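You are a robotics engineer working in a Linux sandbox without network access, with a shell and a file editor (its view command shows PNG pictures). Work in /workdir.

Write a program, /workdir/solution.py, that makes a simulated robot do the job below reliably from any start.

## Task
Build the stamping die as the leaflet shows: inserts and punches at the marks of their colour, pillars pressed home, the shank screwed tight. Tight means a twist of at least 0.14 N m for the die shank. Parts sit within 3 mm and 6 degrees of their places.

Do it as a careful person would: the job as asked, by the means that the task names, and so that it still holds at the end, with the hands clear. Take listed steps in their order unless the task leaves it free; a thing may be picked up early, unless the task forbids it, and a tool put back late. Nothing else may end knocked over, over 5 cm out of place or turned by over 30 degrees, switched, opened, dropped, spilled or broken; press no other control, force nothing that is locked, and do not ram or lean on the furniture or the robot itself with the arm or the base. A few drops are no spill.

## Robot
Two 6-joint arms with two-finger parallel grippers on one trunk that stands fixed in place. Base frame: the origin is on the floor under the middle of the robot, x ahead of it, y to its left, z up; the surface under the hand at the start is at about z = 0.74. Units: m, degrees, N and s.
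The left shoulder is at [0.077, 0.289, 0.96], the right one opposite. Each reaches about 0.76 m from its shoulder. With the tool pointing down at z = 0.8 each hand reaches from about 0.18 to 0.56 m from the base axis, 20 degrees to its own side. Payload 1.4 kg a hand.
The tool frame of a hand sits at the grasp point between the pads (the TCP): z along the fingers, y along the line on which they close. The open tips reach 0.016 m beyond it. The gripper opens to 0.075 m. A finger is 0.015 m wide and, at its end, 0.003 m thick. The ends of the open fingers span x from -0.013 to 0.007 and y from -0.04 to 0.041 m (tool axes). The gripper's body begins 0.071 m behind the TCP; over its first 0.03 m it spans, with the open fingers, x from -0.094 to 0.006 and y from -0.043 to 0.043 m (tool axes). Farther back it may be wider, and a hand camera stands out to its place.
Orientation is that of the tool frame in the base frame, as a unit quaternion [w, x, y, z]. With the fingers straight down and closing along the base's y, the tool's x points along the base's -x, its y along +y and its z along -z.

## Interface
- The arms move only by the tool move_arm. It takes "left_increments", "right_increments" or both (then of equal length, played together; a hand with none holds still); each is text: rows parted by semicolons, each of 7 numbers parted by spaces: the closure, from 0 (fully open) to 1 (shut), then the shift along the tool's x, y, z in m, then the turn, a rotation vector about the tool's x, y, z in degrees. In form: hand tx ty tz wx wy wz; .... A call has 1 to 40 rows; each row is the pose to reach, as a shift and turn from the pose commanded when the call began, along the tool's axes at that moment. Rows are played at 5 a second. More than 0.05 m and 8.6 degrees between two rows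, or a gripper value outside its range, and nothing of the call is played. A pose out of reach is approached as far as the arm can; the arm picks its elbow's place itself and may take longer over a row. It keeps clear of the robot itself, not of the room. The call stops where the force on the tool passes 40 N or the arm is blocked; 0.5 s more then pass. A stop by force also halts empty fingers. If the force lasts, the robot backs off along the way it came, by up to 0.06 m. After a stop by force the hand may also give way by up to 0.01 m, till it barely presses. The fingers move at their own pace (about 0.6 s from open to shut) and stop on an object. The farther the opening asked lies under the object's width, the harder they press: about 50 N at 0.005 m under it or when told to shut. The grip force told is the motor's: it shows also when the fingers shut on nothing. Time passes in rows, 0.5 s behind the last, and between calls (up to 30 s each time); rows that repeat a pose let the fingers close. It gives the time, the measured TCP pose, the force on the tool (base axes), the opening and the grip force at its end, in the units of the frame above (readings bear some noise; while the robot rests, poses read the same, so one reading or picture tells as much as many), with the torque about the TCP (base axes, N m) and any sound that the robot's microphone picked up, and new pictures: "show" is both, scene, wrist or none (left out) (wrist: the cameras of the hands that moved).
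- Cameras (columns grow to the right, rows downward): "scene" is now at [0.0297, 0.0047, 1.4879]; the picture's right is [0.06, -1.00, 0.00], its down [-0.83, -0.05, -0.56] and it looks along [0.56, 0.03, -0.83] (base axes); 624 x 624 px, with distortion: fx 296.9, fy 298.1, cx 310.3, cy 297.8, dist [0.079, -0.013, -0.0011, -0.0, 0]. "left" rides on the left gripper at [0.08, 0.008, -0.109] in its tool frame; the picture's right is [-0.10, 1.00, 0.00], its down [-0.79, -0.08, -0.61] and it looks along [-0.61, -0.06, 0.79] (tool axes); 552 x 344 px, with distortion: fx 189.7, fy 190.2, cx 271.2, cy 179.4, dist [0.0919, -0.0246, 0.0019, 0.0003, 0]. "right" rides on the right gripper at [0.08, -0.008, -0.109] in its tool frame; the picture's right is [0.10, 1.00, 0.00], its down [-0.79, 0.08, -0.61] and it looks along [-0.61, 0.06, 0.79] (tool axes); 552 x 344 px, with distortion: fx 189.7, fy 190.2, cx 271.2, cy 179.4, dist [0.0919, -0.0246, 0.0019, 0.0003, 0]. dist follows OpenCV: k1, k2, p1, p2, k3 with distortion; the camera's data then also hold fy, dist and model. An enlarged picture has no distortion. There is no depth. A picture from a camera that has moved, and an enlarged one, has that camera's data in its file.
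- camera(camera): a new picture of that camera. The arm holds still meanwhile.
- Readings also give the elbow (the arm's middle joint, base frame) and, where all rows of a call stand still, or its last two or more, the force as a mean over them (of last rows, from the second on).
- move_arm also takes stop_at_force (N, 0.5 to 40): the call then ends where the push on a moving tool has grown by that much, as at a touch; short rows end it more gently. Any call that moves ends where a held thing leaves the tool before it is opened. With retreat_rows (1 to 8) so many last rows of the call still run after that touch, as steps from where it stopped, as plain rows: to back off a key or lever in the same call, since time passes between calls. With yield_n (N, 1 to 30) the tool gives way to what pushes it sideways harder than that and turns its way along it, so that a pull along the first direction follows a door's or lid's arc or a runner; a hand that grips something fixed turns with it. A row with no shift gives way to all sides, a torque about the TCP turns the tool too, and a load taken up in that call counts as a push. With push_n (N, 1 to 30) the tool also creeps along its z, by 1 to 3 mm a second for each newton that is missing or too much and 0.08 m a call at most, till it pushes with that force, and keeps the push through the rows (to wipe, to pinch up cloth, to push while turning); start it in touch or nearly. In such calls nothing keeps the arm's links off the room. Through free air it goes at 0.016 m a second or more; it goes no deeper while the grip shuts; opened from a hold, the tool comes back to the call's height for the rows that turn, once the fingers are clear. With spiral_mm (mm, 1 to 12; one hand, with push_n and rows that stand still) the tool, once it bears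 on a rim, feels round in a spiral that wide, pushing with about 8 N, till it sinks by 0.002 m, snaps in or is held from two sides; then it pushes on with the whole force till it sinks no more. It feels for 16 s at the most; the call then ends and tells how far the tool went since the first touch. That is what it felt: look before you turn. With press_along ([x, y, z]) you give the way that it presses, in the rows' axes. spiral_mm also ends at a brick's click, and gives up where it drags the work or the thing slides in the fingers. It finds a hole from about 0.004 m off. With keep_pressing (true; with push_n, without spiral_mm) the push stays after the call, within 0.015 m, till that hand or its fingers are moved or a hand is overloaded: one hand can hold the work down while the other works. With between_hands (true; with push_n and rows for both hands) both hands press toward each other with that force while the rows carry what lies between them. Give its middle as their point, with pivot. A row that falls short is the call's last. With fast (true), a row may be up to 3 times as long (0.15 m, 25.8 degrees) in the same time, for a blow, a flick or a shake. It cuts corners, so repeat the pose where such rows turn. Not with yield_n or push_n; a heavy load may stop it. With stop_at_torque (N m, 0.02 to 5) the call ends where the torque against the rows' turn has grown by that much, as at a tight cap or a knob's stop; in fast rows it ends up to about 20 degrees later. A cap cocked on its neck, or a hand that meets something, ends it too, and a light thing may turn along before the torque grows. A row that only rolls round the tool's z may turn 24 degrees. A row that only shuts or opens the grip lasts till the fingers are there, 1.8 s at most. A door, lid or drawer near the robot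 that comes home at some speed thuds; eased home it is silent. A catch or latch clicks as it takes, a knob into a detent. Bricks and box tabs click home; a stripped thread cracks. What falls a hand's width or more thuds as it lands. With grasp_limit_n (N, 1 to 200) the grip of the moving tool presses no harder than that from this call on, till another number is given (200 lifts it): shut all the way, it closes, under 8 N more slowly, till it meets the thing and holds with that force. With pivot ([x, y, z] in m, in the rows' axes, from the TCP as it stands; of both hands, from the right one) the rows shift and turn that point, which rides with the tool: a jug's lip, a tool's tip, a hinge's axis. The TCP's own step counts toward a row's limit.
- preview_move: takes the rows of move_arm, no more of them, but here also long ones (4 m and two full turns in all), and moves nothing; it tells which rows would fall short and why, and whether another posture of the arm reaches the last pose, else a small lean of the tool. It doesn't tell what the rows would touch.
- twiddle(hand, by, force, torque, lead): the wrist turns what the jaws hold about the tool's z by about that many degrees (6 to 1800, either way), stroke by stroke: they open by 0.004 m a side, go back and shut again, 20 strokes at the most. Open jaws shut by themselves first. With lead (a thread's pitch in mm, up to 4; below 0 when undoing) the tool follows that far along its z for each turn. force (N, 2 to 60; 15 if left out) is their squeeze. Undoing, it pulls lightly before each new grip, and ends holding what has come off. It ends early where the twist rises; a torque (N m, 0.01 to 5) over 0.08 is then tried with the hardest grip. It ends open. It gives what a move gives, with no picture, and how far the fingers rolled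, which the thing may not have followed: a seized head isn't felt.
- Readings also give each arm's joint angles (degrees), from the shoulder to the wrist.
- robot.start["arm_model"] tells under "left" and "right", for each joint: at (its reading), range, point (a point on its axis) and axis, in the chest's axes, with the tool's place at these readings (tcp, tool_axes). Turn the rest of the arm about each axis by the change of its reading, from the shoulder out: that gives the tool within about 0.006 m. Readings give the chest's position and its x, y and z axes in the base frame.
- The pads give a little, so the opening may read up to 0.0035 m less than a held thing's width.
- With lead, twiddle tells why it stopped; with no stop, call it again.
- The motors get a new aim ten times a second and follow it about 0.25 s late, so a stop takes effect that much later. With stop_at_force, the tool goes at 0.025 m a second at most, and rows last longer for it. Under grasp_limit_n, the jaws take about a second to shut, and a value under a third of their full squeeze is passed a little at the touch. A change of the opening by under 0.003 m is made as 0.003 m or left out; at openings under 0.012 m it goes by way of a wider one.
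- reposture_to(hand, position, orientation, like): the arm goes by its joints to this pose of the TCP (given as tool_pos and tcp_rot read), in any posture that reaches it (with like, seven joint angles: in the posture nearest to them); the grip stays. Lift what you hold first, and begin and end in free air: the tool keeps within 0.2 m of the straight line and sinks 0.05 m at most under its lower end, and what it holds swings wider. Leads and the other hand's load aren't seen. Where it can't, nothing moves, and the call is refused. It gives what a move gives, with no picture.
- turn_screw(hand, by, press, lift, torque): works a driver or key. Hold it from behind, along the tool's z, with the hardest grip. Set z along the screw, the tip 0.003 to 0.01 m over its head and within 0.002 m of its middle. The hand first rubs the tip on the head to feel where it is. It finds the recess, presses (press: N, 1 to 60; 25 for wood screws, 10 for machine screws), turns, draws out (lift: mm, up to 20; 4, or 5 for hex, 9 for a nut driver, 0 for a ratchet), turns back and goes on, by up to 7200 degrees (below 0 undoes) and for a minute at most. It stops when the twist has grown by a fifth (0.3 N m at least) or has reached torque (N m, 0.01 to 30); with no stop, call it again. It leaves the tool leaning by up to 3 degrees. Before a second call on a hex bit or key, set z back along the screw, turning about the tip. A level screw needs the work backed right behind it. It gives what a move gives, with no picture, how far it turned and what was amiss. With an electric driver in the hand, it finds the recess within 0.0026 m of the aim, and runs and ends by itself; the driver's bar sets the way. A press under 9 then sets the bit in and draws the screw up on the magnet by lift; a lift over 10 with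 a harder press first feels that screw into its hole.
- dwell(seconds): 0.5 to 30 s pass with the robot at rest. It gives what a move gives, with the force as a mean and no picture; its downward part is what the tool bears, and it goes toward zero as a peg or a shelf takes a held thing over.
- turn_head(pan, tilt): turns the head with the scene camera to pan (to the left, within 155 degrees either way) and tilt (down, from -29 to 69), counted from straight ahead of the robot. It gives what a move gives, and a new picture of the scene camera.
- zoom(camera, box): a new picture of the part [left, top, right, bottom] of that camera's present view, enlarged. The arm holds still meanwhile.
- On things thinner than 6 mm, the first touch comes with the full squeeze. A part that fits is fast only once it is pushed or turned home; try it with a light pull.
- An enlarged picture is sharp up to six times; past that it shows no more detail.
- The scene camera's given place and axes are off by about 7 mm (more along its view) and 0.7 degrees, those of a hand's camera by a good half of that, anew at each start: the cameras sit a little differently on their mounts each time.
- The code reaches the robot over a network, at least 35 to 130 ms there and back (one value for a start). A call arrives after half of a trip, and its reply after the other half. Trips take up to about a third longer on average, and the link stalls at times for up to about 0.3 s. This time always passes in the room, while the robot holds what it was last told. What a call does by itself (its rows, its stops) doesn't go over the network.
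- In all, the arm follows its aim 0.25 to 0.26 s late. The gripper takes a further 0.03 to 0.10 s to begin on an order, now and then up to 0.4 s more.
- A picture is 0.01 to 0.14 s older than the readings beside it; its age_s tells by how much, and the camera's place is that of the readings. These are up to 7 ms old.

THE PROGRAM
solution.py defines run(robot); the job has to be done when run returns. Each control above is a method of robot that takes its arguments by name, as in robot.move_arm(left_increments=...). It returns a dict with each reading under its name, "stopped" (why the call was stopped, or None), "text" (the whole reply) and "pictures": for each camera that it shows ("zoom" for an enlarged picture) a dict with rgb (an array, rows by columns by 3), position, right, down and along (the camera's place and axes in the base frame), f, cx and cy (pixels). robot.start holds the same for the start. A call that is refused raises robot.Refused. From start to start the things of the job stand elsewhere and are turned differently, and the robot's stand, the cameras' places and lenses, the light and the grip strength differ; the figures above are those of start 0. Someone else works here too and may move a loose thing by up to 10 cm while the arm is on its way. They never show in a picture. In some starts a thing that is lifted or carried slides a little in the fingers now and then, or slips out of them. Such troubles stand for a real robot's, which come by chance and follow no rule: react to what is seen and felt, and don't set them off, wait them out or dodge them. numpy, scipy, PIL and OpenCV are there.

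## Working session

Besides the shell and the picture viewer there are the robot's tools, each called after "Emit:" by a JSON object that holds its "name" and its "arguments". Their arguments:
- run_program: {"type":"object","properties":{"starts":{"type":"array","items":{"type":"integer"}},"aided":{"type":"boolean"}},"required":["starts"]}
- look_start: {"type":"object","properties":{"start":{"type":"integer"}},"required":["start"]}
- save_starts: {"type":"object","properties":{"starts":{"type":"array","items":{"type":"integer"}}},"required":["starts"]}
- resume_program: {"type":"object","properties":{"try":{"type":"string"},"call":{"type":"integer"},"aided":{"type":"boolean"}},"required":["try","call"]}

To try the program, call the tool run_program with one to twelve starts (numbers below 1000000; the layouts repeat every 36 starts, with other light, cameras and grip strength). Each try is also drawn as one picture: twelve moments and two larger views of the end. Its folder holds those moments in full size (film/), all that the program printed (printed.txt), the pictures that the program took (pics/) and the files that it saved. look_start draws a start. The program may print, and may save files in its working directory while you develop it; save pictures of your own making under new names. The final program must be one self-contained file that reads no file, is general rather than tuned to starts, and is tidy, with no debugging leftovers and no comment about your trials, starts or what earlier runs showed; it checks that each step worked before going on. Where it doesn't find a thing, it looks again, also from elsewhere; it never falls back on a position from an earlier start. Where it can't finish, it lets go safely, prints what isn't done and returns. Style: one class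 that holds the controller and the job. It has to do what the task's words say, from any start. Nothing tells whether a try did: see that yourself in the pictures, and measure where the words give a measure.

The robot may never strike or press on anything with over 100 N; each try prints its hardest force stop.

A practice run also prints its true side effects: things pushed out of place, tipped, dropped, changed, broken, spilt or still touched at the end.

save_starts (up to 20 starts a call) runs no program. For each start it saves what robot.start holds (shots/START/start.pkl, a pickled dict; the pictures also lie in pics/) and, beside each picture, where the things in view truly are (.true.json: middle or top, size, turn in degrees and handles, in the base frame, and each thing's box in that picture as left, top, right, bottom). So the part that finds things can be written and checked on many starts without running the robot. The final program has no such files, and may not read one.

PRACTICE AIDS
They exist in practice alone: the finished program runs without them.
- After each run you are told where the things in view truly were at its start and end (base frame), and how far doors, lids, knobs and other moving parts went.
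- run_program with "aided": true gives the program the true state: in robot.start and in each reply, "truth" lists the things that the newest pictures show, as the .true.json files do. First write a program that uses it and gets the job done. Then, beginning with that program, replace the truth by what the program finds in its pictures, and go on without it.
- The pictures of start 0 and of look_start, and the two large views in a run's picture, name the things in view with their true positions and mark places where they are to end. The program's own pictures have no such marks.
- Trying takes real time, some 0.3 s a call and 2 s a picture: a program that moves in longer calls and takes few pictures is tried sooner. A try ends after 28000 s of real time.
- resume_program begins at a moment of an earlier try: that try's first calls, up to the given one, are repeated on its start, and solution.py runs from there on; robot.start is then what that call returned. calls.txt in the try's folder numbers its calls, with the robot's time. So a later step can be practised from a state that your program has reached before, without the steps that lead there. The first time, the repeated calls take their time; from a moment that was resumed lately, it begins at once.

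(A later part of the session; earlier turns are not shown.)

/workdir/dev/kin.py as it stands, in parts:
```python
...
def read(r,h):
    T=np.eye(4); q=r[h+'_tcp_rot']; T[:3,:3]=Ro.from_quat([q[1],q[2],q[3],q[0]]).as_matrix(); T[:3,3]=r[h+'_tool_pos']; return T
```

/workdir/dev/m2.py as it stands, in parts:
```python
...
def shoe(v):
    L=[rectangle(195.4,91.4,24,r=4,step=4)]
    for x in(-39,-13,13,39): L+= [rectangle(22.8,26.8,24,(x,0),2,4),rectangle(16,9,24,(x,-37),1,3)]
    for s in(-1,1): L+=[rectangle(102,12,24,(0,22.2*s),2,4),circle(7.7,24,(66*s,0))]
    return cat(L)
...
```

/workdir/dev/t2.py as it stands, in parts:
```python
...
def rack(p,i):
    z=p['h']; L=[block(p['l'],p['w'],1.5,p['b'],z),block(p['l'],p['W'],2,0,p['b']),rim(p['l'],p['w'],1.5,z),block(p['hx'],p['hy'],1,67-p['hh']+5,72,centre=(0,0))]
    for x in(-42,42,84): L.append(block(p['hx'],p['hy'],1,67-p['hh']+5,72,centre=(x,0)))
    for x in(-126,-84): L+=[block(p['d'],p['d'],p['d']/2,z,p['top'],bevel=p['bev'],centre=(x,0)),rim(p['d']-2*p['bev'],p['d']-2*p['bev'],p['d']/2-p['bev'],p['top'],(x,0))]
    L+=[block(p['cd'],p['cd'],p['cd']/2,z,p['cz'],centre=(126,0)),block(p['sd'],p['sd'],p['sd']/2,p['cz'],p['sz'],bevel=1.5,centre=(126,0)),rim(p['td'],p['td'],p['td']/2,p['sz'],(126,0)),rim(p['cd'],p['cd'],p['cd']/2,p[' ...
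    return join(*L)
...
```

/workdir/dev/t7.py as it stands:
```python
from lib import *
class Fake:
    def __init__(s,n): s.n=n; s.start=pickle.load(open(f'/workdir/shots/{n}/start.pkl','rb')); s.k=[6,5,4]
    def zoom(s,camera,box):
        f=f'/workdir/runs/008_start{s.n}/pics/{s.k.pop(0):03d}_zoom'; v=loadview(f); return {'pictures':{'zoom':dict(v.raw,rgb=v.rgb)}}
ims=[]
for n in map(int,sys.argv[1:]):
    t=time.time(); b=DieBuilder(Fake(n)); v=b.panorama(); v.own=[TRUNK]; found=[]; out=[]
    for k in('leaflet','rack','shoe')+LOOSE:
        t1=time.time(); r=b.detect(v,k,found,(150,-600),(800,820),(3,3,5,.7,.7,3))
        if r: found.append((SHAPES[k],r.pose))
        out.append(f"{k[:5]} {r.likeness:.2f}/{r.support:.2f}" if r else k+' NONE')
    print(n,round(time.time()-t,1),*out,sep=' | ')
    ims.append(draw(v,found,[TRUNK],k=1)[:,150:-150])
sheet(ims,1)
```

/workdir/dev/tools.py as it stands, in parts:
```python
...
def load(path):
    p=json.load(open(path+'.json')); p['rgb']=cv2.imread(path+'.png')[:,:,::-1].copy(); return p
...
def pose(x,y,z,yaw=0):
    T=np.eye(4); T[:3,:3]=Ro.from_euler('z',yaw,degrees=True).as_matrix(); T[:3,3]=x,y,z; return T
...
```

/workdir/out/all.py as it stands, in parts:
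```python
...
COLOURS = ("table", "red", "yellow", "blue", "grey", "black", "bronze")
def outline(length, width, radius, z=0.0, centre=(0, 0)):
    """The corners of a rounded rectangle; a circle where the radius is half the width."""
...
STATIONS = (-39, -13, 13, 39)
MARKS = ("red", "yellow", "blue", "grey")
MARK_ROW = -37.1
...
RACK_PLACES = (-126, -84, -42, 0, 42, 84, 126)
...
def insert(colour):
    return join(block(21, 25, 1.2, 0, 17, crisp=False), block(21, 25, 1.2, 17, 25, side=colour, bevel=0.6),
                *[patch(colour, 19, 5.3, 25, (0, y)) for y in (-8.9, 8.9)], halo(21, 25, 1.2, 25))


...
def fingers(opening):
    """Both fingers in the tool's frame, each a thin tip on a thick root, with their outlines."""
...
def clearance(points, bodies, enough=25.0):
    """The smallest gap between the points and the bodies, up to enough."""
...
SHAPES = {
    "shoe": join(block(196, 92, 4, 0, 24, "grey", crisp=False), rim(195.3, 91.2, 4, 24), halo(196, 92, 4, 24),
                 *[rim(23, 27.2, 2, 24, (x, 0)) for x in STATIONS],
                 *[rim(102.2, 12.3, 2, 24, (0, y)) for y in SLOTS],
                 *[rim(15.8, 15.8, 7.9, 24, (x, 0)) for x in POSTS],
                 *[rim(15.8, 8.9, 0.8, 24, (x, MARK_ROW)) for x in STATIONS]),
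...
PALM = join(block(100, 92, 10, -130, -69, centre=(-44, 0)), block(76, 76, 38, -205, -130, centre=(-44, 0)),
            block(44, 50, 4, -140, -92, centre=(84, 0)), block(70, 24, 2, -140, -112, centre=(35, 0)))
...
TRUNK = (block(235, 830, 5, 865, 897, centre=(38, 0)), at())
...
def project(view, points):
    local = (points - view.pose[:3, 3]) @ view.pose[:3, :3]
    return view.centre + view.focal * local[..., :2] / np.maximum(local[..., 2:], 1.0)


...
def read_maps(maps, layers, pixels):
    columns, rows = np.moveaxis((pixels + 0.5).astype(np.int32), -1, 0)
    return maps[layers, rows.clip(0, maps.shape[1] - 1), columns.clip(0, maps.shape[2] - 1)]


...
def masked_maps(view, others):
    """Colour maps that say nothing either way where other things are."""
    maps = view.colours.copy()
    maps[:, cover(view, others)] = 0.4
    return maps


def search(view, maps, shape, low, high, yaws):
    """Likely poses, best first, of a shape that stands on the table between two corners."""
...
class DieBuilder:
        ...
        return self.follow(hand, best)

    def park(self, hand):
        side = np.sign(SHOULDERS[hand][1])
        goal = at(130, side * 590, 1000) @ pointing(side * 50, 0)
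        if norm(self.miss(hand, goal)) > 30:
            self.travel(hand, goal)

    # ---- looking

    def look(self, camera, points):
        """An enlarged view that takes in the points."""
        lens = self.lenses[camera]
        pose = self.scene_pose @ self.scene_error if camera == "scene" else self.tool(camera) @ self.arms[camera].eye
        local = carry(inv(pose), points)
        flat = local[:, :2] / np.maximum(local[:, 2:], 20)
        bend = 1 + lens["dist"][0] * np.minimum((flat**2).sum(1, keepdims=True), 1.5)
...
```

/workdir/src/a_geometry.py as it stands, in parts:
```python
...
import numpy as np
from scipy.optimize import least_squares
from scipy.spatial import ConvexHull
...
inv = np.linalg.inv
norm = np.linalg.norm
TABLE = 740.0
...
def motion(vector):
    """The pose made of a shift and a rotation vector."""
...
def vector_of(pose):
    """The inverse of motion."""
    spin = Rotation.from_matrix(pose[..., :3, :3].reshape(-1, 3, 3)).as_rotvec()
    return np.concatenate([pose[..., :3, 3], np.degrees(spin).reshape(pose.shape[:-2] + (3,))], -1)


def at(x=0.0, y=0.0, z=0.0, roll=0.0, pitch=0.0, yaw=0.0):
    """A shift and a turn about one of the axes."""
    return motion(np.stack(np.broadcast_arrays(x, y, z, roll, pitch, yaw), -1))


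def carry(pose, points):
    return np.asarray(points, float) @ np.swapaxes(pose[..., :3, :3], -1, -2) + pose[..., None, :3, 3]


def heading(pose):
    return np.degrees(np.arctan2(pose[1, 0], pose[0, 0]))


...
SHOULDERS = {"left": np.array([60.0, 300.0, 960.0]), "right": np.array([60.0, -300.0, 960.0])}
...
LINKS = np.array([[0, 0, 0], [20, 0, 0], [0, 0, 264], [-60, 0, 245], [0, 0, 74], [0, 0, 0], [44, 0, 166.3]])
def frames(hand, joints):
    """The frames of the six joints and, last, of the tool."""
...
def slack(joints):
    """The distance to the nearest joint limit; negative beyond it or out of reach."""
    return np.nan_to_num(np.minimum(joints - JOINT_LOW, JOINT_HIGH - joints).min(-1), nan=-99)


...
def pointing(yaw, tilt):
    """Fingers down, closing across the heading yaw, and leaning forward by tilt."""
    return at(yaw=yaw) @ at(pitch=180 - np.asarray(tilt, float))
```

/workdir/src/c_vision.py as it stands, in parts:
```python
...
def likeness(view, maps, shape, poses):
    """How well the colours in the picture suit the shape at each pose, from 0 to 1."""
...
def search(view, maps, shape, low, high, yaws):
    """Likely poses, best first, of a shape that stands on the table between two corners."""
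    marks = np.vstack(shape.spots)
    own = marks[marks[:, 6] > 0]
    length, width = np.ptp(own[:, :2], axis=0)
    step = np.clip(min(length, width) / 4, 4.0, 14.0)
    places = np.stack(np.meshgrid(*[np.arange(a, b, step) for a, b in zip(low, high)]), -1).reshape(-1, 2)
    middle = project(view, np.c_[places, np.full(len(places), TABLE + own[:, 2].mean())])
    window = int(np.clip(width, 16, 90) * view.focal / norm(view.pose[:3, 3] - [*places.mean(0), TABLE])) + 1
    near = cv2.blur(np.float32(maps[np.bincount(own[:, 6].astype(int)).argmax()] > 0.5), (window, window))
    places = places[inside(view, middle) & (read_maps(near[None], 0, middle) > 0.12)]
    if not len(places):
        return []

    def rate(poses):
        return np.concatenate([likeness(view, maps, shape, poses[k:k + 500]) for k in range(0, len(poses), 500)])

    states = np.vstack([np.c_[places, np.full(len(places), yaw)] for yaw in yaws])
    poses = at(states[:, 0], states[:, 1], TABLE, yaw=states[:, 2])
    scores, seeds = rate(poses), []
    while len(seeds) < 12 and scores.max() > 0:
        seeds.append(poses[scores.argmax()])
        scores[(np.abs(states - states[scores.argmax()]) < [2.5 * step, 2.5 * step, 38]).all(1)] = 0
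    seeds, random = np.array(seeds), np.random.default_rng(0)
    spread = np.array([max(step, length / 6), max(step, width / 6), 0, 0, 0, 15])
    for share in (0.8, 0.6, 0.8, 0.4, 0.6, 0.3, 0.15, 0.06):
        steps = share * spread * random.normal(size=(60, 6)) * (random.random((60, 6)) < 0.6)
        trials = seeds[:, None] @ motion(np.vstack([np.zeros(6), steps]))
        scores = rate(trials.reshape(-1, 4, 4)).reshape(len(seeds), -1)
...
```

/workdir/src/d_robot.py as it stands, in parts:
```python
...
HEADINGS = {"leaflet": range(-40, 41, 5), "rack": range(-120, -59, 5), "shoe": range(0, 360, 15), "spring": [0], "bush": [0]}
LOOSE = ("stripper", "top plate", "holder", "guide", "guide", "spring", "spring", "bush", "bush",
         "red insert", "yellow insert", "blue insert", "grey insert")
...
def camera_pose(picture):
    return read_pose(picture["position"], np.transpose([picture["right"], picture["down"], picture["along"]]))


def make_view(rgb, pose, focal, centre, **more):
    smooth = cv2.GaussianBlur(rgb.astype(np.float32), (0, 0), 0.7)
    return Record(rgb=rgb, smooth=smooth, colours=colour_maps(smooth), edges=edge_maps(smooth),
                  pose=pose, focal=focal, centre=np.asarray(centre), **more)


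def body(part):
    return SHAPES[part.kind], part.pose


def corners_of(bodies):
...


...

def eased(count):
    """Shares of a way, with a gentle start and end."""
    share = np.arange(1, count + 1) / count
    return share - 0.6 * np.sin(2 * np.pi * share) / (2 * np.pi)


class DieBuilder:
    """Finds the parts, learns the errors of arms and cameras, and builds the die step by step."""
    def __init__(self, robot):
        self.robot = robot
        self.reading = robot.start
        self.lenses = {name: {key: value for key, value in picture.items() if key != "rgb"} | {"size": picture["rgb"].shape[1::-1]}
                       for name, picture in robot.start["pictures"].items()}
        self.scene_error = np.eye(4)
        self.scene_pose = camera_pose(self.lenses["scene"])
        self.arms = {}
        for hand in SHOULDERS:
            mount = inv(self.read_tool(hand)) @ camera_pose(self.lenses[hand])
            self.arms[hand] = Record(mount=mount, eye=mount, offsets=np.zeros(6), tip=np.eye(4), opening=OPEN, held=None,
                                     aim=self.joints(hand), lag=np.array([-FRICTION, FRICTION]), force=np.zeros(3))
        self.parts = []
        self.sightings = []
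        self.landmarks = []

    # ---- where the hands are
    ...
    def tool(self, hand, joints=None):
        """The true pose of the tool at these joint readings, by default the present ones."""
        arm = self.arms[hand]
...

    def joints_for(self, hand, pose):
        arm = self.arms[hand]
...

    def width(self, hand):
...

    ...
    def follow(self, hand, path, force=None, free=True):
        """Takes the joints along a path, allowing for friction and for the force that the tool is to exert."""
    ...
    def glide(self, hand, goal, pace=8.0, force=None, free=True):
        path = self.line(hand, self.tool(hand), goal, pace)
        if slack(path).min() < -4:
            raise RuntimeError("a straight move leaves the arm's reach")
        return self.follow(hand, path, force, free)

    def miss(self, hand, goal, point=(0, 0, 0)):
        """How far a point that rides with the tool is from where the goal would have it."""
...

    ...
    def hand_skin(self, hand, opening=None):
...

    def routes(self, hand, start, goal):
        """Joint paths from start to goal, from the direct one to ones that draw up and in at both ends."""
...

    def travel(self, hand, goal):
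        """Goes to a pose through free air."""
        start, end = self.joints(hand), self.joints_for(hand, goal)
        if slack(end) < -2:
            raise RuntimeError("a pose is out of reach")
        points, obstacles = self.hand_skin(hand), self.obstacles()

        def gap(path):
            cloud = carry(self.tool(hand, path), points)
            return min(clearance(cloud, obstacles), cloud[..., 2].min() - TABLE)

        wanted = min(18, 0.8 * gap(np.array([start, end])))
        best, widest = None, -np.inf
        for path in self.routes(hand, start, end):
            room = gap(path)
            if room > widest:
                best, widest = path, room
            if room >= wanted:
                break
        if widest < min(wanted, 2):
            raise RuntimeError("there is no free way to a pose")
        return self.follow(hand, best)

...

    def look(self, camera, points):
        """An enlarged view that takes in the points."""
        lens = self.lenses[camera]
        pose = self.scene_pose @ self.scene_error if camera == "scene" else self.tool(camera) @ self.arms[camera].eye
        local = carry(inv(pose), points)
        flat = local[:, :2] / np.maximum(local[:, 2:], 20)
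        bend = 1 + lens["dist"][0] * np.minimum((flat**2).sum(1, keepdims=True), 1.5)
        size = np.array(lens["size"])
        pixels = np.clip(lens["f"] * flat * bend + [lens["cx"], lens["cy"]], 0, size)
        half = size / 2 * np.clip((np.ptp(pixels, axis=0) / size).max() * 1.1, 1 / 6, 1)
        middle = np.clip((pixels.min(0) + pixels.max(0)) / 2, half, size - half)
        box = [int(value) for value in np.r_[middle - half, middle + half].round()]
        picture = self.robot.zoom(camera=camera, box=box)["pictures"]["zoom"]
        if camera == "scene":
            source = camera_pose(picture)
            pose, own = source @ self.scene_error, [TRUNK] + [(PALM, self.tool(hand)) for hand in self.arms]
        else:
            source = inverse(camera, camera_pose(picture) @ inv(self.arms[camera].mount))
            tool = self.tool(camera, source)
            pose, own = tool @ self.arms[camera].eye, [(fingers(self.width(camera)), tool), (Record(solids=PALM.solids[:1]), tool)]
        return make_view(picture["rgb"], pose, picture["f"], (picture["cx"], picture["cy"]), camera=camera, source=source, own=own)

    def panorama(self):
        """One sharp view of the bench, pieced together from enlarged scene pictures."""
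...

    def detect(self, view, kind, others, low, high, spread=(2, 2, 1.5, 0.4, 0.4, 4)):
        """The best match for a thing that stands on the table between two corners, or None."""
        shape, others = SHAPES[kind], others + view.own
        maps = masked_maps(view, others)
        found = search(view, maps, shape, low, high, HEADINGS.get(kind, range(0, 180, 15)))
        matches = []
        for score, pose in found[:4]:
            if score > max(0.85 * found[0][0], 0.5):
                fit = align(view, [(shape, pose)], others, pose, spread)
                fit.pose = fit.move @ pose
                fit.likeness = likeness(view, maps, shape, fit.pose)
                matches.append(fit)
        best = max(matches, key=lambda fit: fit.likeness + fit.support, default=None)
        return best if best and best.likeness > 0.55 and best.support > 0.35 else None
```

View /workdir/out/m.png

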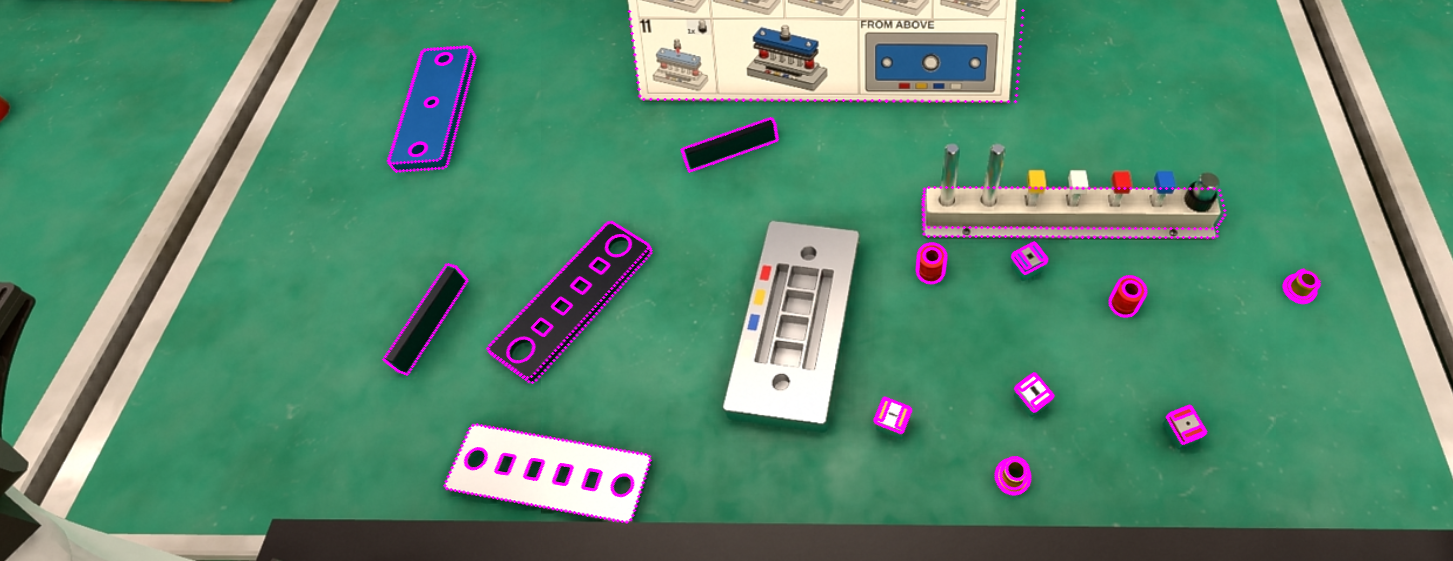

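```bash
cd /workdir && python3 - <<'E'
s=open('src/c_vision.py').read()
s=s.replace('''    window = int(np.clip(width, 16, 90) * view.focal / norm(view.pose[:3, 3] - [*places.mean(0), TABLE])) + 1
''','''    scale = view.focal / norm(view.pose[:3, 3] - [*places.mean(0), TABLE])
    window = int(np.clip(width, 16, 90) * scale) + 1
''')
s=s.replace('''    def rate(poses):
        return np.concatenate([likeness(view, maps, shape, poses[k:k + 500]) for k in range(0, len(poses), 500)])
''','''    def rate(poses, layers=maps):
        return np.concatenate([likeness(view, layers, shape, poses[k:k + 500]) for k in range(0, len(poses), 500)])
''')
s=s.replace('''    scores, seeds = rate(poses), []
''','''    brush = np.ones((int((step + length / 16) * scale) | 1,) * 2, np.uint8)
    scores, seeds = rate(poses, np.stack([0.7 * cv2.dilate(layer, brush) + 0.3 * layer for layer in maps])), []
''')
open('src/c_vision.py','w').write(s)
E
cd dev && python3 t7.py 0 1 2 3 4 5 6 7 8
```

```text
0 | 6.9 | leafl 0.86/0.92 | rack 0.70/0.67 | shoe 0.99/0.90 | strip 0.99/0.83 | top p 0.86/0.80 | holde 0.99/0.72 | guide 0.98/0.92 | guide 0.86/0.64 | sprin 0.98/0.95 | sprin 0.93/0.86 | bush 0.88/0.85 | bush 0.88/0.75 | red i 0.91/0.83 | yello 0.90/0.83 | blue  0.99/0.70 | grey  0.99/0.81
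1 | 5.7 | leafl 0.87/0.97 | rack 0.70/0.72 | shoe 0.99/0.91 | strip 0.99/0.91 | top p 0.84/0.88 | holde 0.92/0.90 | guide 0.97/0.64 | guide 0.93/0.84 | sprin 0.96/0.96 | sprin 0.89/0.89 | bush 0.86/0.82 | bush 0.88/0.78 | red i 0.79/0.67 | yello 0.84/0.69 | blue  0.91/0.73 | grey  0.97/0.84
2 | 5.2 | leafl 0.87/0.96 | rack 0.70/0.65 | shoe 0.99/0.95 | strip 0.82/0.81 | top p 0.86/0.89 | holde 0.98/0.80 | guide 0.96/0.86 | guide 0.93/0.89 | sprin 0.97/0.96 | sprin 0.62/0.37 | bush 0.88/0.82 | bush 0.85/0.71 | red insert NONE | yellow insert NONE | blue  0.91/0.78 | grey  0.92/0.68
3 | 6.1 | leafl 0.86/0.90 | rack 0.74/0.67 | shoe 0.99/0.90 | strip 0.99/0.90 | top p 0.84/0.82 | holde 0.98/0.84 | guide 0.93/0.67 | guide 0.96/0.75 | sprin 0.99/0.90 | sprin 0.97/0.77 | bush 0.88/0.76 | bush 0.88/0.70 | red i 0.79/0.70 | yello 0.84/0.77 | blue  0.88/0.73 | grey  0.99/0.88
4 | 5.9 | leafl 0.84/0.79 | rack 0.63/0.74 | shoe 0.99/0.91 | strip 0.94/0.82 | top p 0.77/0.80 | holde 0.96/0.81 | guide 0.91/0.51 | guide 0.94/0.51 | sprin 0.95/0.88 | sprin 0.95/0.89 | bush 0.88/0.80 | bush 0.95/0.72 | red i 0.83/0.74 | yello 0.76/0.67 | blue  0.90/0.69 | grey  0.99/0.55
5 | 6.1 | leafl 0.87/0.84 | rack 0.72/0.68 | shoe 0.99/0.86 | strip 0.99/0.90 | top p 0.82/0.91 | holde 0.99/0.84 | guide 0.98/0.62 | guide 0.95/0.83 | sprin 0.97/0.84 | sprin 0.89/0.67 | bush 0.86/0.84 | bush 0.88/0.70 | red i 0.86/0.83 | yello 0.88/0.76 | blue  0.92/0.79 | grey  0.97/0.83
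6 | 6.6 | leafl 0.82/0.97 | rack 0.70/0.70 | shoe 0.99/0.93 | strip 0.99/0.87 | top p 0.85/0.85 | holde 0.99/0.82 | guide 0.99/0.72 | guide 0.97/0.87 | sprin 0.97/0.97 | sprin 0.98/0.95 | bush 0.88/0.83 | bush 0.88/0.81 | red i 0.83/0.75 | yello 0.90/0.85 | blue  0.92/0.77 | grey  0.98/0.83
7 | 6.6 | leafl 0.79/0.89 | rack 0.70/0.73 | shoe 0.99/0.90 | strip 0.99/0.87 | top p 0.88/0.80 | holde 0.99/0.67 | guide 0.95/0.86 | guide 0.88/0.63 | sprin 0.99/0.96 | sprin 0.97/0.97 | bush 0.96/0.76 | bush 0.88/0.79 | red i 0.85/0.89 | yello 0.80/0.83 | blue  0.95/0.76 | grey  0.95/0.83
8 | 7.3 | leafl 0.83/0.94 | rack 0.70/0.76 | shoe 0.95/0.89 | strip 0.99/0.74 | top p 0.88/0.80 | holde 0.99/0.75 | guide 0.95/0.63 | guide 0.89/0.86 | sprin 0.99/0.94 | sprin 0.98/0.93 | bush 0.89/0.74 | bush 0.88/0.73 | red i 0.89/0.75 | yello 0.82/0.73 | blue  0.92/0.76 | grey  0.99/0.65
```

```bash
cd /workdir
python3 - <<'E'
s=open('/workdir/src/d_robot.py').read()
i=s.index('    # ---- looking')
open('/workdir/src/d_robot.py','w').write(s[:i])
open('/workdir/src/e_look.py','w').write(s[i:])
E
cat runs/008_start0/calls.txt | head -12; cat runs/007_start0/printed.txt | cut -c1-200 | tail -25
```

```text
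1 1.8 s reposture_to
2 2.9 s reposture_to
3 4.0 s turn_head
4 4.0 s zoom
5 4.1 s zoom
6 4.2 s zoom
7 4.2 s zoom
8 4.3 s zoom
9 6.3 s reposture_to
10 7.3 s move_arm
11 8.3 s move_arm
12 9.2 s move_arm
2 50.5 [0.3683, 0.0923, 0.7855] [0.004, -0.279, 0.96, 0.008] [-0.6, 0.3, 0.0] [0.02, -0.02, -0.01] 0.041 0.1 None
3 51.3 [0.3679, 0.0916, 0.7858] [0.004, -0.279, 0.96, 0.008] [0.0, 0.2, -0.1] [0.0, 0.03, -0.02] 0.041 0.0 None
4 52.6 [0.3679, 0.0913, 0.769] [0.005, -0.279, 0.96, 0.007] [2.1, -1.4, 1.0] [0.0, -0.03, -0.03] 0.041 0.1 None
5 53.4 [0.3677, 0.093, 0.7677] [0.005, -0.28, 0.96, 0.007] [0.4, 0.5, 0.0] [0.01, -0.01, 0.0] 0.041 0.0 None
6 55.0 [0.368, 0.0927, 0.7674] [0.006, -0.281, 0.96, 0.006] [-0.4, -0.3, 1.7] [-0.17, -0.14, 0.03] 0.0331 49.9 None
7 56.4 [0.3673, 0.0933, 0.768] [0.005, -0.281, 0.96, 0.008] [1.2, -1.3, -3.4] [-0.22, 0.02, 0.02] 0.0331 49.3 None
8 57.7 [0.3667, 0.0931, 0.7683] [0.004, -0.28, 0.96, 0.008] [0.5, -0.7, -8.7] [-0.38, 0.04, 0.03] 0.0331 49.7 None
9 59.1 [0.3667, 0.0929, 0.7691] [0.005, -0.28, 0.96, 0.009] [1.9, -0.8, -14.2] [-0.41, 0.07, -0.05] 0.0331 49.9 None
10 60.5 [0.3666, 0.0932, 0.7693] [0.004, -0.282, 0.959, 0.01] [0.5, -1.3, -19.7] [-0.57, 0.01, 0.01] 0.0331 50.3 None
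11 61.8 [0.3642, 0.0975, 0.7712] [0.004, -0.286, 0.958, 0.025] [0.4, -1.3, -22.5] [-0.36, 0.04, 0.1] 0.0331 50.0 None
12 63.2 [0.3607, 0.1027, 0.7729] [0.001, -0.286, 0.957, 0.038] [-0.3, -0.4, -25.8] [-0.22, 0.04, 0.04] 0.0331 49.9 None
14 65.6 [0.288, 0.1416, 0.7831] [0.009, -0.584, 0.81, 0.046] [2.5, -1.9, -28.0] [0.05, -0.04, 0.02] 0.0331 50.0 None
15 68.2 [0.296, 0.1272, 0.7688] [0.007, -0.588, 0.809, 0.013] [-0.2, 0.9, -22.7] [-0.04, -0.19, 0.0] 0.0331 50.0 None
16 69.0 [0.2991, 0.1238, 0.7683] [0.001, -0.59, 0.807, 0.004] [-3.2, 2.6, -17.0] [0.17, -0.14, 0.14] 0.0331 50.0 None
17 70.4 [0.3206, 0.0917, 0.7962] [-0.021, -0.583, 0.809, -0.076] [-0.7, -0.1, 0.1] [0.05, -0.01, 0.0] 0.0401 0.1 None
18 71.8 [0.3027, 0.1188, 0.8513] [-0.005, -0.589, 0.808, -0.008] [0.1, -0.5, -0.6] [-0.01, -0.01, -0.01] 0.0401 0.1 None
```

```bash
cd /workdir && python3 - <<'E'
s=open('src/e_look.py').read()
i=s.index('    def detect(')
s=s[:i]+'''    def detect(self, view, kind, others, low, high, spread=RESTING):
        """The best match for a thing that stands on the table between two corners, or None."""
        shape, others = SHAPES[kind], others + view.own
        maps = masked_maps(view, others)
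        found = search(view, maps, shape, low, high, HEADINGS.get(kind, range(0, 180, 15)))
        matches = []
        for score, pose in found[:4]:
            if score > max(0.85 * found[0][0], 0.5):
                fit = align(view, [(shape, pose)], others, pose, spread)
                fit.pose = fit.move @ pose
                fit.merit = likeness(view, maps, shape, fit.pose) + fit.support
                matches.append(fit)
        return max([fit for fit in matches if fit.support > 0.35], key=lambda fit: fit.merit, default=None)

    def spot(self, view, part, reach, spread=RESTING):
        """The match for a part near where it is thought to be, turned as little as its symmetry allows."""
        place = part.pose[:2, 3]
        fit = self.detect(view, part.kind, self.obstacles(part), place - reach, place + reach, spread)
        if fit is None or fit.merit < 1.15:
            return None
        if abs((heading(fit.pose) - heading(part.pose) + 180) % 360 - 180) > 90 and part.kind != "shoe":
            fit.pose = fit.pose @ at(yaw=180)
            fit.information = fit.information * np.outer(*[[-1, -1, 1, -1, -1, 1]] * 2)
        return fit

    def locate(self, view, parts, low=BENCH[0], high=BENCH[1]):
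        """Searches the view for those of the parts whose place is unknown, the clearest matches first."""
        for least in (1.35, 1.15):
            for part in parts:
                if part.pose is None:
                    fit = self.detect(view, part.kind, self.obstacles(), low, high, (3, 3, 5, 0.7, 0.7, 3))
                    if fit and fit.merit > least:
                        part.pose = grounded(fit.pose, view)

    def viewpoint(self, hand, point, bearing, tilt, distance):
        """A tool pose from which the hand's camera looks at the point."""
        reach = point - SHOULDERS[hand]
        pose = pointing(np.degrees(np.arctan2(reach[1], reach[0])) + bearing, tilt)
        return at(*(point - carry(pose @ self.arms[hand].eye, [[0, 0, distance]])[0])) @ pose

    def visit(self, hand, point, wanted):
        """Brings the hand's camera as near as it can to the wanted bearing, tilt and distance from the point."""
        options = np.array(list(itertools.product(range(-90, 91, 15), range(-40, 41, 10), range(190, 400, 30))))
        points, obstacles = self.hand_skin(hand), self.obstacles()
        for option in options[np.argsort(norm((options - wanted) / [30, 15, 50], axis=1))]:
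            pose = self.viewpoint(hand, point, *option)
            joints = self.joints_for(hand, pose)
            if slack(joints) > 5 and self.room(hand, joints, points, obstacles, TABLE + 40) > 22:
                self.travel(hand, pose)
                return True
        return False

    # ---- learning the errors of arms and cameras

    def learn_eye(self, hand):
        """Finds the hand's camera relative to the fingers that it sees."""
        arm, bodies = self.arms[hand], [(fingers(self.width(hand)), self.tool(hand))]
        view = self.look(hand, carry(self.tool(hand), outline(40, 110, 0, 0)))
        fit = align(view, bodies, [], view.pose, (4, 4, 4, 0.4, 0.4, 0.4))
        if fit.support > 0.5:
            arm.eye = inv(self.tool(hand)) @ inv(fit.move) @ self.tool(hand) @ arm.eye
        return fit.support > 0.5

    def note(self, view, part, fit):
        covariance = inv(fit.information + 1e-3 * np.eye(6)) + np.diag(np.square([0.7, 0.7, 0.7, 0.2, 0.2, 0.2]))
        self.sightings.append(Record(camera=view.camera, source=view.source, part=self.parts.index(part),
                                     seen=inv(view.pose) @ fit.pose, weight=np.linalg.cholesky(inv(covariance)).T))

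    def adjust(self):
        """Fits the errors of joints, tools and scene camera, and the sighted parts' places, to all sightings."""
        sighted = sorted({sighting.part for sighting in self.sightings})
        spread = np.r_[[2.0] * 6, [1.5] * 3, [0.4] * 3, [2.0] * 6, [1.5] * 3, [0.4] * 3, 5, 5, 8, 0.6, 0.6, 0.6]
        places = {index: self.parts[index].pose for index in sighted}

        def misfit(values):
            for arm, errors in zip(self.arms.values(), values[:24].reshape(2, 12)):
                arm.offsets, arm.tip = errors[:6], motion(errors[6:])
            self.scene_error = motion(values[24:30])
            for index, (x, y, yaw) in zip(sighted, values[30:].reshape(-1, 3)):
                self.parts[index].pose = places[index] @ at(x, y, yaw=yaw)
            return np.concatenate([values[:30] / spread] + [
                sighting.weight @ vector_of(inv(self.camera(sighting.camera, sighting.source) @ sighting.seen)
                                            @ self.parts[sighting.part].pose) for sighting in self.sightings])

        misfit(least_squares(misfit, np.zeros(30 + 3 * len(sighted)), loss="soft_l1", f_scale=2, ftol=1e-4).x)

    def calibrate(self, overview):
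        """Looks at the big things with each hand from several sides."""
        marks = [part for part in self.parts if part.kind in ("shoe", "rack", "stripper", "holder", "top plate")
                 and part.pose is not None]
        for part in marks:
            fit = self.spot(overview, part, 15, (3, 3, 8, 1, 1, 3))
            if fit:
                self.note(overview, part, fit)
        for hand in self.arms:
            self.use(hand)
            nearest = min((part for part in marks if part is not self.shoe),
                          key=lambda part: abs(norm((part.pose[:3, 3] - SHOULDERS[hand])[:2]) - 400))
            plan = [(self.shoe, 0, 0), (self.shoe, -60, 10), (self.shoe, 60, -10), (nearest, 0, 20), (nearest, 45, 0)]
            knows_eye, seen = False, 0
            for part, bearing, tilt in plan:
                if self.visit(hand, part.pose[:3, 3], (bearing, tilt, 220 if seen else 280)):
                    knows_eye = knows_eye or self.learn_eye(hand)
                    view = self.look(hand, corners_of([body(part)]), 20 if seen else 45)
                    fit = self.spot(view, part, 25 if seen else 60, (4, 4, 5, 1.5, 1.5, 3) if seen else (6, 6, 12, 3, 3, 4))
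                    if fit:
                        self.note(view, part, fit)
                        self.adjust()
                        seen += 1
            if seen < 2 or not knows_eye:
                raise Trouble(f"the {hand} arm could not be calibrated")

    # ---- taking stock

    def read_rack(self, view):
        """Tells which part stands at which place of the rack."""
        places = self.rack.pose @ at(np.array(RACK_PLACES, float))
        scores = np.array([[likeness(view, view.colours, SHAPES[kind], place @ at(z=RACKED[kind])) if kind != "pillar" else 0.4
                            for place in places] for kind in ("pillar", *RACKED)])
        kinds = ("pillar", *RACKED)
        for row, column in zip(*linear_sum_assignment(scores, maximize=True)):
            self.parts.append(Record(kind=kinds[row], pose=places[column] @ at(z=RACKED[kinds[row]]), state="racked"))

    def read_marks(self, view):
        """Tells the station of each colour from the marks on the shoe."""
        patches = carry(self.shoe.pose @ at(np.array(STATIONS, float), MARK_ROW, 24), outline(8, 3, 0))
        shares = [read_maps(view.colours, COLOURS.index(colour), project(view, patches)).mean(1) for colour in MARKS]
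        rows, columns = linear_sum_assignment(shares, maximize=True)
        self.stations = {MARKS[row]: STATIONS[column] for row, column in zip(rows, columns)}
        return np.array(shares)[rows, columns].min()

    def overview(self):
        self.use(None)
        return self.panorama()

    def survey(self):
        """Finds everything on the bench, and calibrates on the way."""
        self.use(None)
        self.turn_head(0)
        view = self.panorama()
        self.locate(view, self.parts)
        if self.shoe.pose is None or self.rack.pose is None:
            raise Trouble("the shoe or the rack is not to be seen")
        self.read_rack(view)
        self.calibrate(view)

    def turn_head(self, pan):
        self.reading = self.robot.turn_head(pan=pan, tilt=55)
        self.scene_pose = camera_pose(self.reading["pictures"]["scene"])


'''
s=s.replace('''    def look(self, camera, points):
        """An enlarged view that takes in the points."""
        lens = self.lenses[camera]
        pose = self.scene_pose @ self.scene_error if camera == "scene" else self.tool(camera) @ self.arms[camera].eye
        local = carry(inv(pose), points)
''','''    def camera(self, name, source):
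        """The true pose of a camera, from its given pose or from the joints of its arm."""
        return source @ self.scene_error if name == "scene" else self.tool(name, source) @ self.arms[name].eye

    def look(self, camera, points, margin=0):
        """An enlarged view that takes in the points and a margin round them."""
        lens = self.lenses[camera]
        local = carry(inv(self.camera(camera, self.scene_pose if camera == "scene" else self.joints(camera))), points)
        local = np.vstack([local + [margin, margin, 0], local - [margin, margin, 0]])
''')
s=s.replace('''            pose, own = source @ self.scene_error, [TRUNK] + [(PALM, self.tool(hand)) for hand in self.arms]
''','''            own = [TRUNK] + [(PALM, self.tool(hand)) for hand in self.arms]
''')
s=s.replace('''            tool = self.tool(camera, source)
            pose, own = tool @ self.arms[camera].eye, [(fingers(self.width(camera)), tool), (Record(solids=PALM.solids[:1]), tool)]
        return make_view(picture["rgb"], pose, picture["f"], (picture["cx"], picture["cy"]), camera=camera, source=source, own=own)
''','''            own = [(shape, self.tool(camera, source)) for shape in (fingers(self.width(camera)), Record(solids=PALM.solids[:1]))]
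        return make_view(picture["rgb"], self.camera(camera, source), picture["f"], (picture["cx"], picture["cy"]),
                         camera=camera, source=source, own=own)
''')
open('src/e_look.py','w').write(s)

s=open('src/d_robot.py').read()
s=s.replace('''LOOSE = (''','''RESTING = (2, 2, 2, 0.4, 0.4, 4)  # how far a thing on the table may be from a rough match
BENCH = (120, -620), (820, 850)
RACKED = {"pillar": 5, **{colour + " punch": 5 for colour in MARKS}, "shank": 20}  # heights of their lower ends
LOOSE = (''')
s=s.replace('''def eased(count):''','''def grounded(pose, view):
    """The pose slid along the line of sight until it stands flat on the table."""
    sight = pose[:3, 3] - view.pose[:3, 3]
    return at(*(pose[:3, 3] + sight * (TABLE - pose[2, 3]) / sight[2]), yaw=heading(pose))


class Trouble(Exception):
    """A step did not work."""


def eased(count):''')
s=s.replace('''        self.parts = []
        self.sightings = []
        self.landmarks = []
''','''        self.parts = [Part(kind) for kind in ("leaflet", "rack", "shoe", *LOOSE)]
        self.rack, self.shoe = self.parts[1:3]
        self.sightings = []
        self.stations = {}
''')
s=s.replace('''class Trouble(Exception):''','''class Part:
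    """A thing on the bench; its state is loose, racked, held or fitted."""

    def __init__(self, kind, pose=None, state="loose"):
        self.kind, self.pose, self.state = kind, pose, state


class Trouble(Exception):''')
s=s.replace('RuntimeError','Trouble')
i=s.index('    def travel(')
s=s[:i]+'''    def room(self, hand, joints, points, obstacles, floor=TABLE):
        """The least gap that the hand's points and the forearm keep at these joints."""
        chain = frames(hand, np.atleast_2d(joints) + self.arms[hand].offsets)
        cloud = carry(chain[-1] @ self.arms[hand].tip, points)
        forearm = carry(chain[2], np.linspace([-60, 0, 60], LINKS[3], 8))
        return min(clearance(cloud, obstacles), cloud[..., 2].min() - floor, clearance(forearm, obstacles[1:], 65) - 40)

    def travel(self, hand, goal):
        """Goes to a pose through free air."""
        start, end = self.joints(hand), self.joints_for(hand, goal)
        if slack(end) < -2:
            raise Trouble("a pose is out of reach")
        points, obstacles = self.hand_skin(hand), self.obstacles()
        wanted = min(18, 0.8 * self.room(hand, np.array([start, end]), points, obstacles))
        best, widest = None, -np.inf
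        for path in self.routes(hand, start, end):
            room = self.room(hand, path, points, obstacles)
            if room > widest:
                best, widest = path, room
            if room >= wanted:
                break
        if widest < min(wanted, 2):
            raise Trouble("there is no free way to a pose")
        return self.follow(hand, best)

    def use(self, working):
        """Takes the other hands out of the way and out of the scene camera's view."""
        for hand, shoulder in SHOULDERS.items():
            side = np.sign(shoulder[1])
            goal = at(130, side * 590, 1000) @ pointing(side * 50, 0)
            if hand != working and norm(self.miss(hand, goal)) > 50:
                self.travel(hand, goal)

'''
open('src/d_robot.py','w').write(s)
s=open('src/e_look.py').read()
s=s.replace('self.parts.append(Record(kind=kinds[row], pose=places[column] @ at(z=RACKED[kinds[row]]), state="racked"))','self.parts.append(Part(kinds[row], places[column] @ at(z=RACKED[kinds[row]]), "racked"))')
open('src/e_look.py','w').write(s)
s=open('src/a_geometry.py').read()
s=s.replace("from scipy.optimize import least_squares","from scipy.optimize import least_squares, linear_sum_assignment")
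open('src/a_geometry.py','w').write(s)
E
cat > dev/harness.py <<'E'
"""dev wrapper: logs replies and fits, pickles the state at checkpoints, resumes from one."""
import sys,os,pickle,time,traceback,importlib
sys.path.insert(0,'/workdir/dev')
import lib
from lib import *
class Spy:
    def __init__(s,robot,n=0): s._r=robot; s.start=robot.start; s.Refused=robot.Refused; s.n=n; s.log=[]
    def __getattr__(s,name):
        f=getattr(s._r,name)
        def call(**k):
            s.n+=1; r=f(**k)
            d={a:b for a,b in r.items() if a not in('pictures','truth')}; d.update(n=s.n,call=name,args=k,aims={h:a.aim.copy() for h,a in G.b.arms.items()})
            s.log.append(d); return r
        return call
class G: fits=[]; views=[]; b=None
_align=lib.align
def align(view,bodies,others,pivot,spread):
    r=_align(view,bodies,others,pivot,spread)
    if not hasattr(view,'no'):
        view.no=len(G.views); G.views.append(dict(jpg=cv2.imencode('.jpg',view.rgb[:,:,::-1],[1,97])[1],focal=view.focal,centre=view.centre,camera=view.camera,source=view.source,call=G.b.robot.n))
    G.fits.append(dict(view=view.no,pose=view.pose.copy(),bodies=bodies,others=others,pivot=pivot,spread=spread,move=r.move,support=r.support,by=sys._getframe(1).f_code.co_name))
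    return r
lib.align=align
def say(*a):
    print(f'[{G.b.robot.n} t{G.b.reading["time_s"]:.0f} f{len(G.fits)}]',*[np.round(x,2) if isinstance(x,(float,np.floating)) else x for x in a],flush=True)
lib.say=say
def checkpoint(b=None):
    b=G.b; pickle.dump({k:v for k,v in vars(b).items() if k!='robot'},open(f'state_{b.robot.n}.pkl','wb'))
lib.checkpoint=checkpoint
def run(robot):
    cfg={}; exec(open('/workdir/dev/cfg.py').read(),vars(lib),cfg); t0=time.time()
    state=cfg.get('STATE')
    spy=Spy(robot,int(state.split('_')[-1][:-4]) if state else 0)
    if state:
        b=DieBuilder.__new__(DieBuilder); vars(b).update(pickle.load(open('/workdir/runs/'+state,'rb'))); b.robot=spy
    else: b=DieBuilder(spy)
    G.b=b
    try: cfg['main'](b)
    except BaseException: traceback.print_exc(file=sys.stdout)
    finally:
        checkpoint(); pickle.dump(dict(log=spy.log,fits=G.fits,views=G.views),open('log.pkl','wb')); say('real',round(time.time()-t0),'cpu',round(time.process_time()))
E
cat > solution.py <<'E'
import sys
sys.path.insert(0, '/workdir/dev')
import harness
def run(robot):
    harness.run(robot)
E
cat > dev/cfg.py <<'E'
def main(b):
    b.survey()
    for h,a in b.arms.items(): say(h,a.offsets,vector_of(a.tip),vector_of(inv(a.mount)@a.eye),a.lag)
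    say(vector_of(b.scene_error))
    for s in b.sightings:
        e=vector_of(inv(b.camera(s.camera,s.source)@s.seen)@b.parts[s.part].pose); say(s.camera,b.parts[s.part].kind,e,norm(s.weight@e))
    say([(p.kind,None if p.pose is None else vector_of(p.pose)[[0,1,5]].round().tolist()) for p in b.parts])
E
cd dev && python3 -c "import harness"
```

```text
(no output)
```

Emit:
{"name": "run_program", "arguments": {"starts": [0]}}

```text
start 0: the program ran to its end; ended at 102 s after 37 calls; force stops 0; side effects: none; picture: runs/009_start0/film.png
truly, at the start (base frame, m): die shoe middle [0.366, 0.093, 0.752], turned -148.0 degrees; strip guide middle [0.702, 0.436, 0.754], turned 39.0 degrees; die spring middle [0.634, -0.172, 0.756], turned -119.0 degrees; bronze bush middle [0.427, -0.047, 0.751], turned 161.0 degrees; strip guide middle [0.591, 0.126, 0.754], turned 46.0 degrees; die spring middle [0.408, -0.101, 0.756], turned 20.0 degrees; bronze bush middle [0.653, -0.251, 0.751], turned -141.0 degrees; pilot insert middle [0.343, -0.253, 0.752], turned 129.0 degrees; pilot punch middle [0.54, -0.282, 0.778], turned -90.0 degrees; slot insert middle [0.582, -0.015, 0.752], turned 54.0 degrees; slot punch middle [0.54, -0.199, 0.779], turned -90.0 degrees; form insert middle [0.407, -0.179, 0.752], turned 7.0 degrees; form punch middle [0.54, -0.324, 0.778], turned -90.0 degrees; parting insert middle [0.352, -0.135, 0.752], turned -119.0 degrees; parting punch middle [0.54, -0.24, 0.778], turned -90.0 degrees; stripper plate middle [0.302, 0.34, 0.745], turned -85.0 degrees
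truly, at the end (base frame, m): die shoe middle [0.366, 0.093, 0.752], turned -148.0 degrees; strip guide middle [0.702, 0.436, 0.754], turned 39.0 degrees; die spring middle [0.634, -0.172, 0.756], turned -119.0 degrees; bronze bush middle [0.427, -0.047, 0.751], turned 161.0 degrees; strip guide middle [0.591, 0.126, 0.754], turned 46.0 degrees; die spring middle [0.459, -0.095, 0.756], turned 22.0 degrees; bronze bush middle [0.653, -0.251, 0.751], turned -141.0 degrees; pilot insert middle [0.343, -0.253, 0.752], turned 129.0 degrees; pilot punch middle [0.54, -0.282, 0.778], turned -90.0 degrees; slot insert middle [0.582, -0.015, 0.752], turned 54.0 degrees; slot punch middle [0.54, -0.199, 0.779], turned -90.0 degrees; form insert middle [0.407, -0.179, 0.752], turned 7.0 degrees; form punch middle [0.54, -0.324, 0.778], turned -90.0 degrees; parting insert middle [0.352, -0.135, 0.752], turned -119.0 degrees; parting punch middle [0.54, -0.24, 0.778], turned -90.0 degrees; stripper plate middle [0.302, 0.34, 0.745], turned -85.0 degrees
[37 t101 f107] left [-0.13 -1.19  1.74 -1.38  1.09  1.1 ] [-0.21  0.88 -0.8   0.06 -0.27 -0.  ] [0.37 0.27 0.33 0.15 0.09 0.05] [[-0.08 -0.14 -0.55 -0.19  0.06 -0.29]
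 [ 0.3   0.44  0.15  0.31  0.21  0.09]]
[37 t101 f107] right [-0.22 -1.05  2.92 -1.29  0.06  2.52] [-0.1  -0.31 -1.31  0.33 -0.28  0.1 ] [-1.2   2.65  5.57 -0.02  0.03  0.1 ] [[-0.25 -0.15 -0.59  0.04 -0.19 -0.19]
 [ 0.06  0.54 -0.01  0.34  0.12  0.18]]
[37 t101 f107] [-0.67  5.84  2.37 -0.49  0.22  0.54]
[37 t101 f107] scene rack [ 1.46  2.87 -5.14  0.77 -0.55 -0.21] 2.66
[37 t101 f107] scene shoe [ 0.16  0.23  1.38  0.15 -0.44 -0.07] 1.49
[37 t101 f107] scene stripper [-0.66  0.62  1.11  0.18  0.72 -0.22] 1.52
[37 t101 f107] scene top plate [-4.24  4.54  7.65  0.72  1.06 -0.66] 2.0
[37 t101 f107] scene holder [-1.01  1.78  3.45 -0.5   0.65 -0.37] 2.17
[37 t101 f107] left shoe [-0.47 -1.1  -0.89 -0.01 -0.49 -0.1 ] 2.71
[37 t101 f107] left shoe [ 0.22  0.   -0.64  0.02  0.3  -0.11] 1.63
[37 t101 f107] left shoe [ 0.14 -0.13 -0.57 -0.71  0.11  0.02] 1.84
[37 t101 f107] left holder [-0.39 -0.09  2.12 -0.3   0.15 -0.03] 3.28
[37 t101 f107] left holder [-0.11  0.12  1.44 -0.13  0.18 -0.06] 1.91
[37 t101 f107] right shoe [ 0.2   0.37  0.45  0.15 -0.13 -0.06] 0.82
[37 t101 f107] right shoe [-0.06 -0.06 -1.03  0.05  0.04  0.02] 1.38
[37 t101 f107] right shoe [ 0.56  0.48 -0.54  0.09  0.04  0.27] 1.78
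[37 t101 f107] right rack [-0.05 -1.4   2.66  1.64 -0.22 -0.22] 3.78
[37 t101 f107] right rack [-23.03   1.62   0.29  -0.11   0.73   0.14] 19.94
[37 t101 f107] [('leaflet', [712.0, 152.0, 1.0]), ('rack', [530.0, -246.0, -91.0]), ('shoe', [362.0, 90.0, -149.0]), ('stripper', [301.0, 339.0, 95.0]), ('top plate', [593.0, 268.0, 71.0]), ('holder', [406.0, 284.0, 83.0]), ('guide', [603.0, 124.0, 45.0]), ('guide', [718.0, 439.0, 39.0]), ('spring', [416.0, -105.0, -8.0]), ('spring', [646.0, -179.0, 1.0]), ('bush', [436.0, -50.0, -4.0]), ('bush', [665.0, -259.0, -12.0]), ('red insert', [349.0, -259.0, 129.0]), ('yellow insert', [594.0, -18.0, 53.0]), ('blue insert', [415.0, -184.0, -174.0]), ('grey insert', [359.0, -139.0, 60.0]), ('pillar', [550.0, -121.0, -90.0]), ('pillar', [550.0, -163.0, -90.0]), ('red punch', [549.0, -289.0, -90.0]), ('yellow punch', [550.0, -205.0, -90.0]), ('blue punch', [549.0, -331.0, -90.0]), ('grey punch', [550.0, -247.0, -90.0]), ('shank', [549.0, -373.0, -90.0])]
[37 t101 f107] real 54 cpu 19
```

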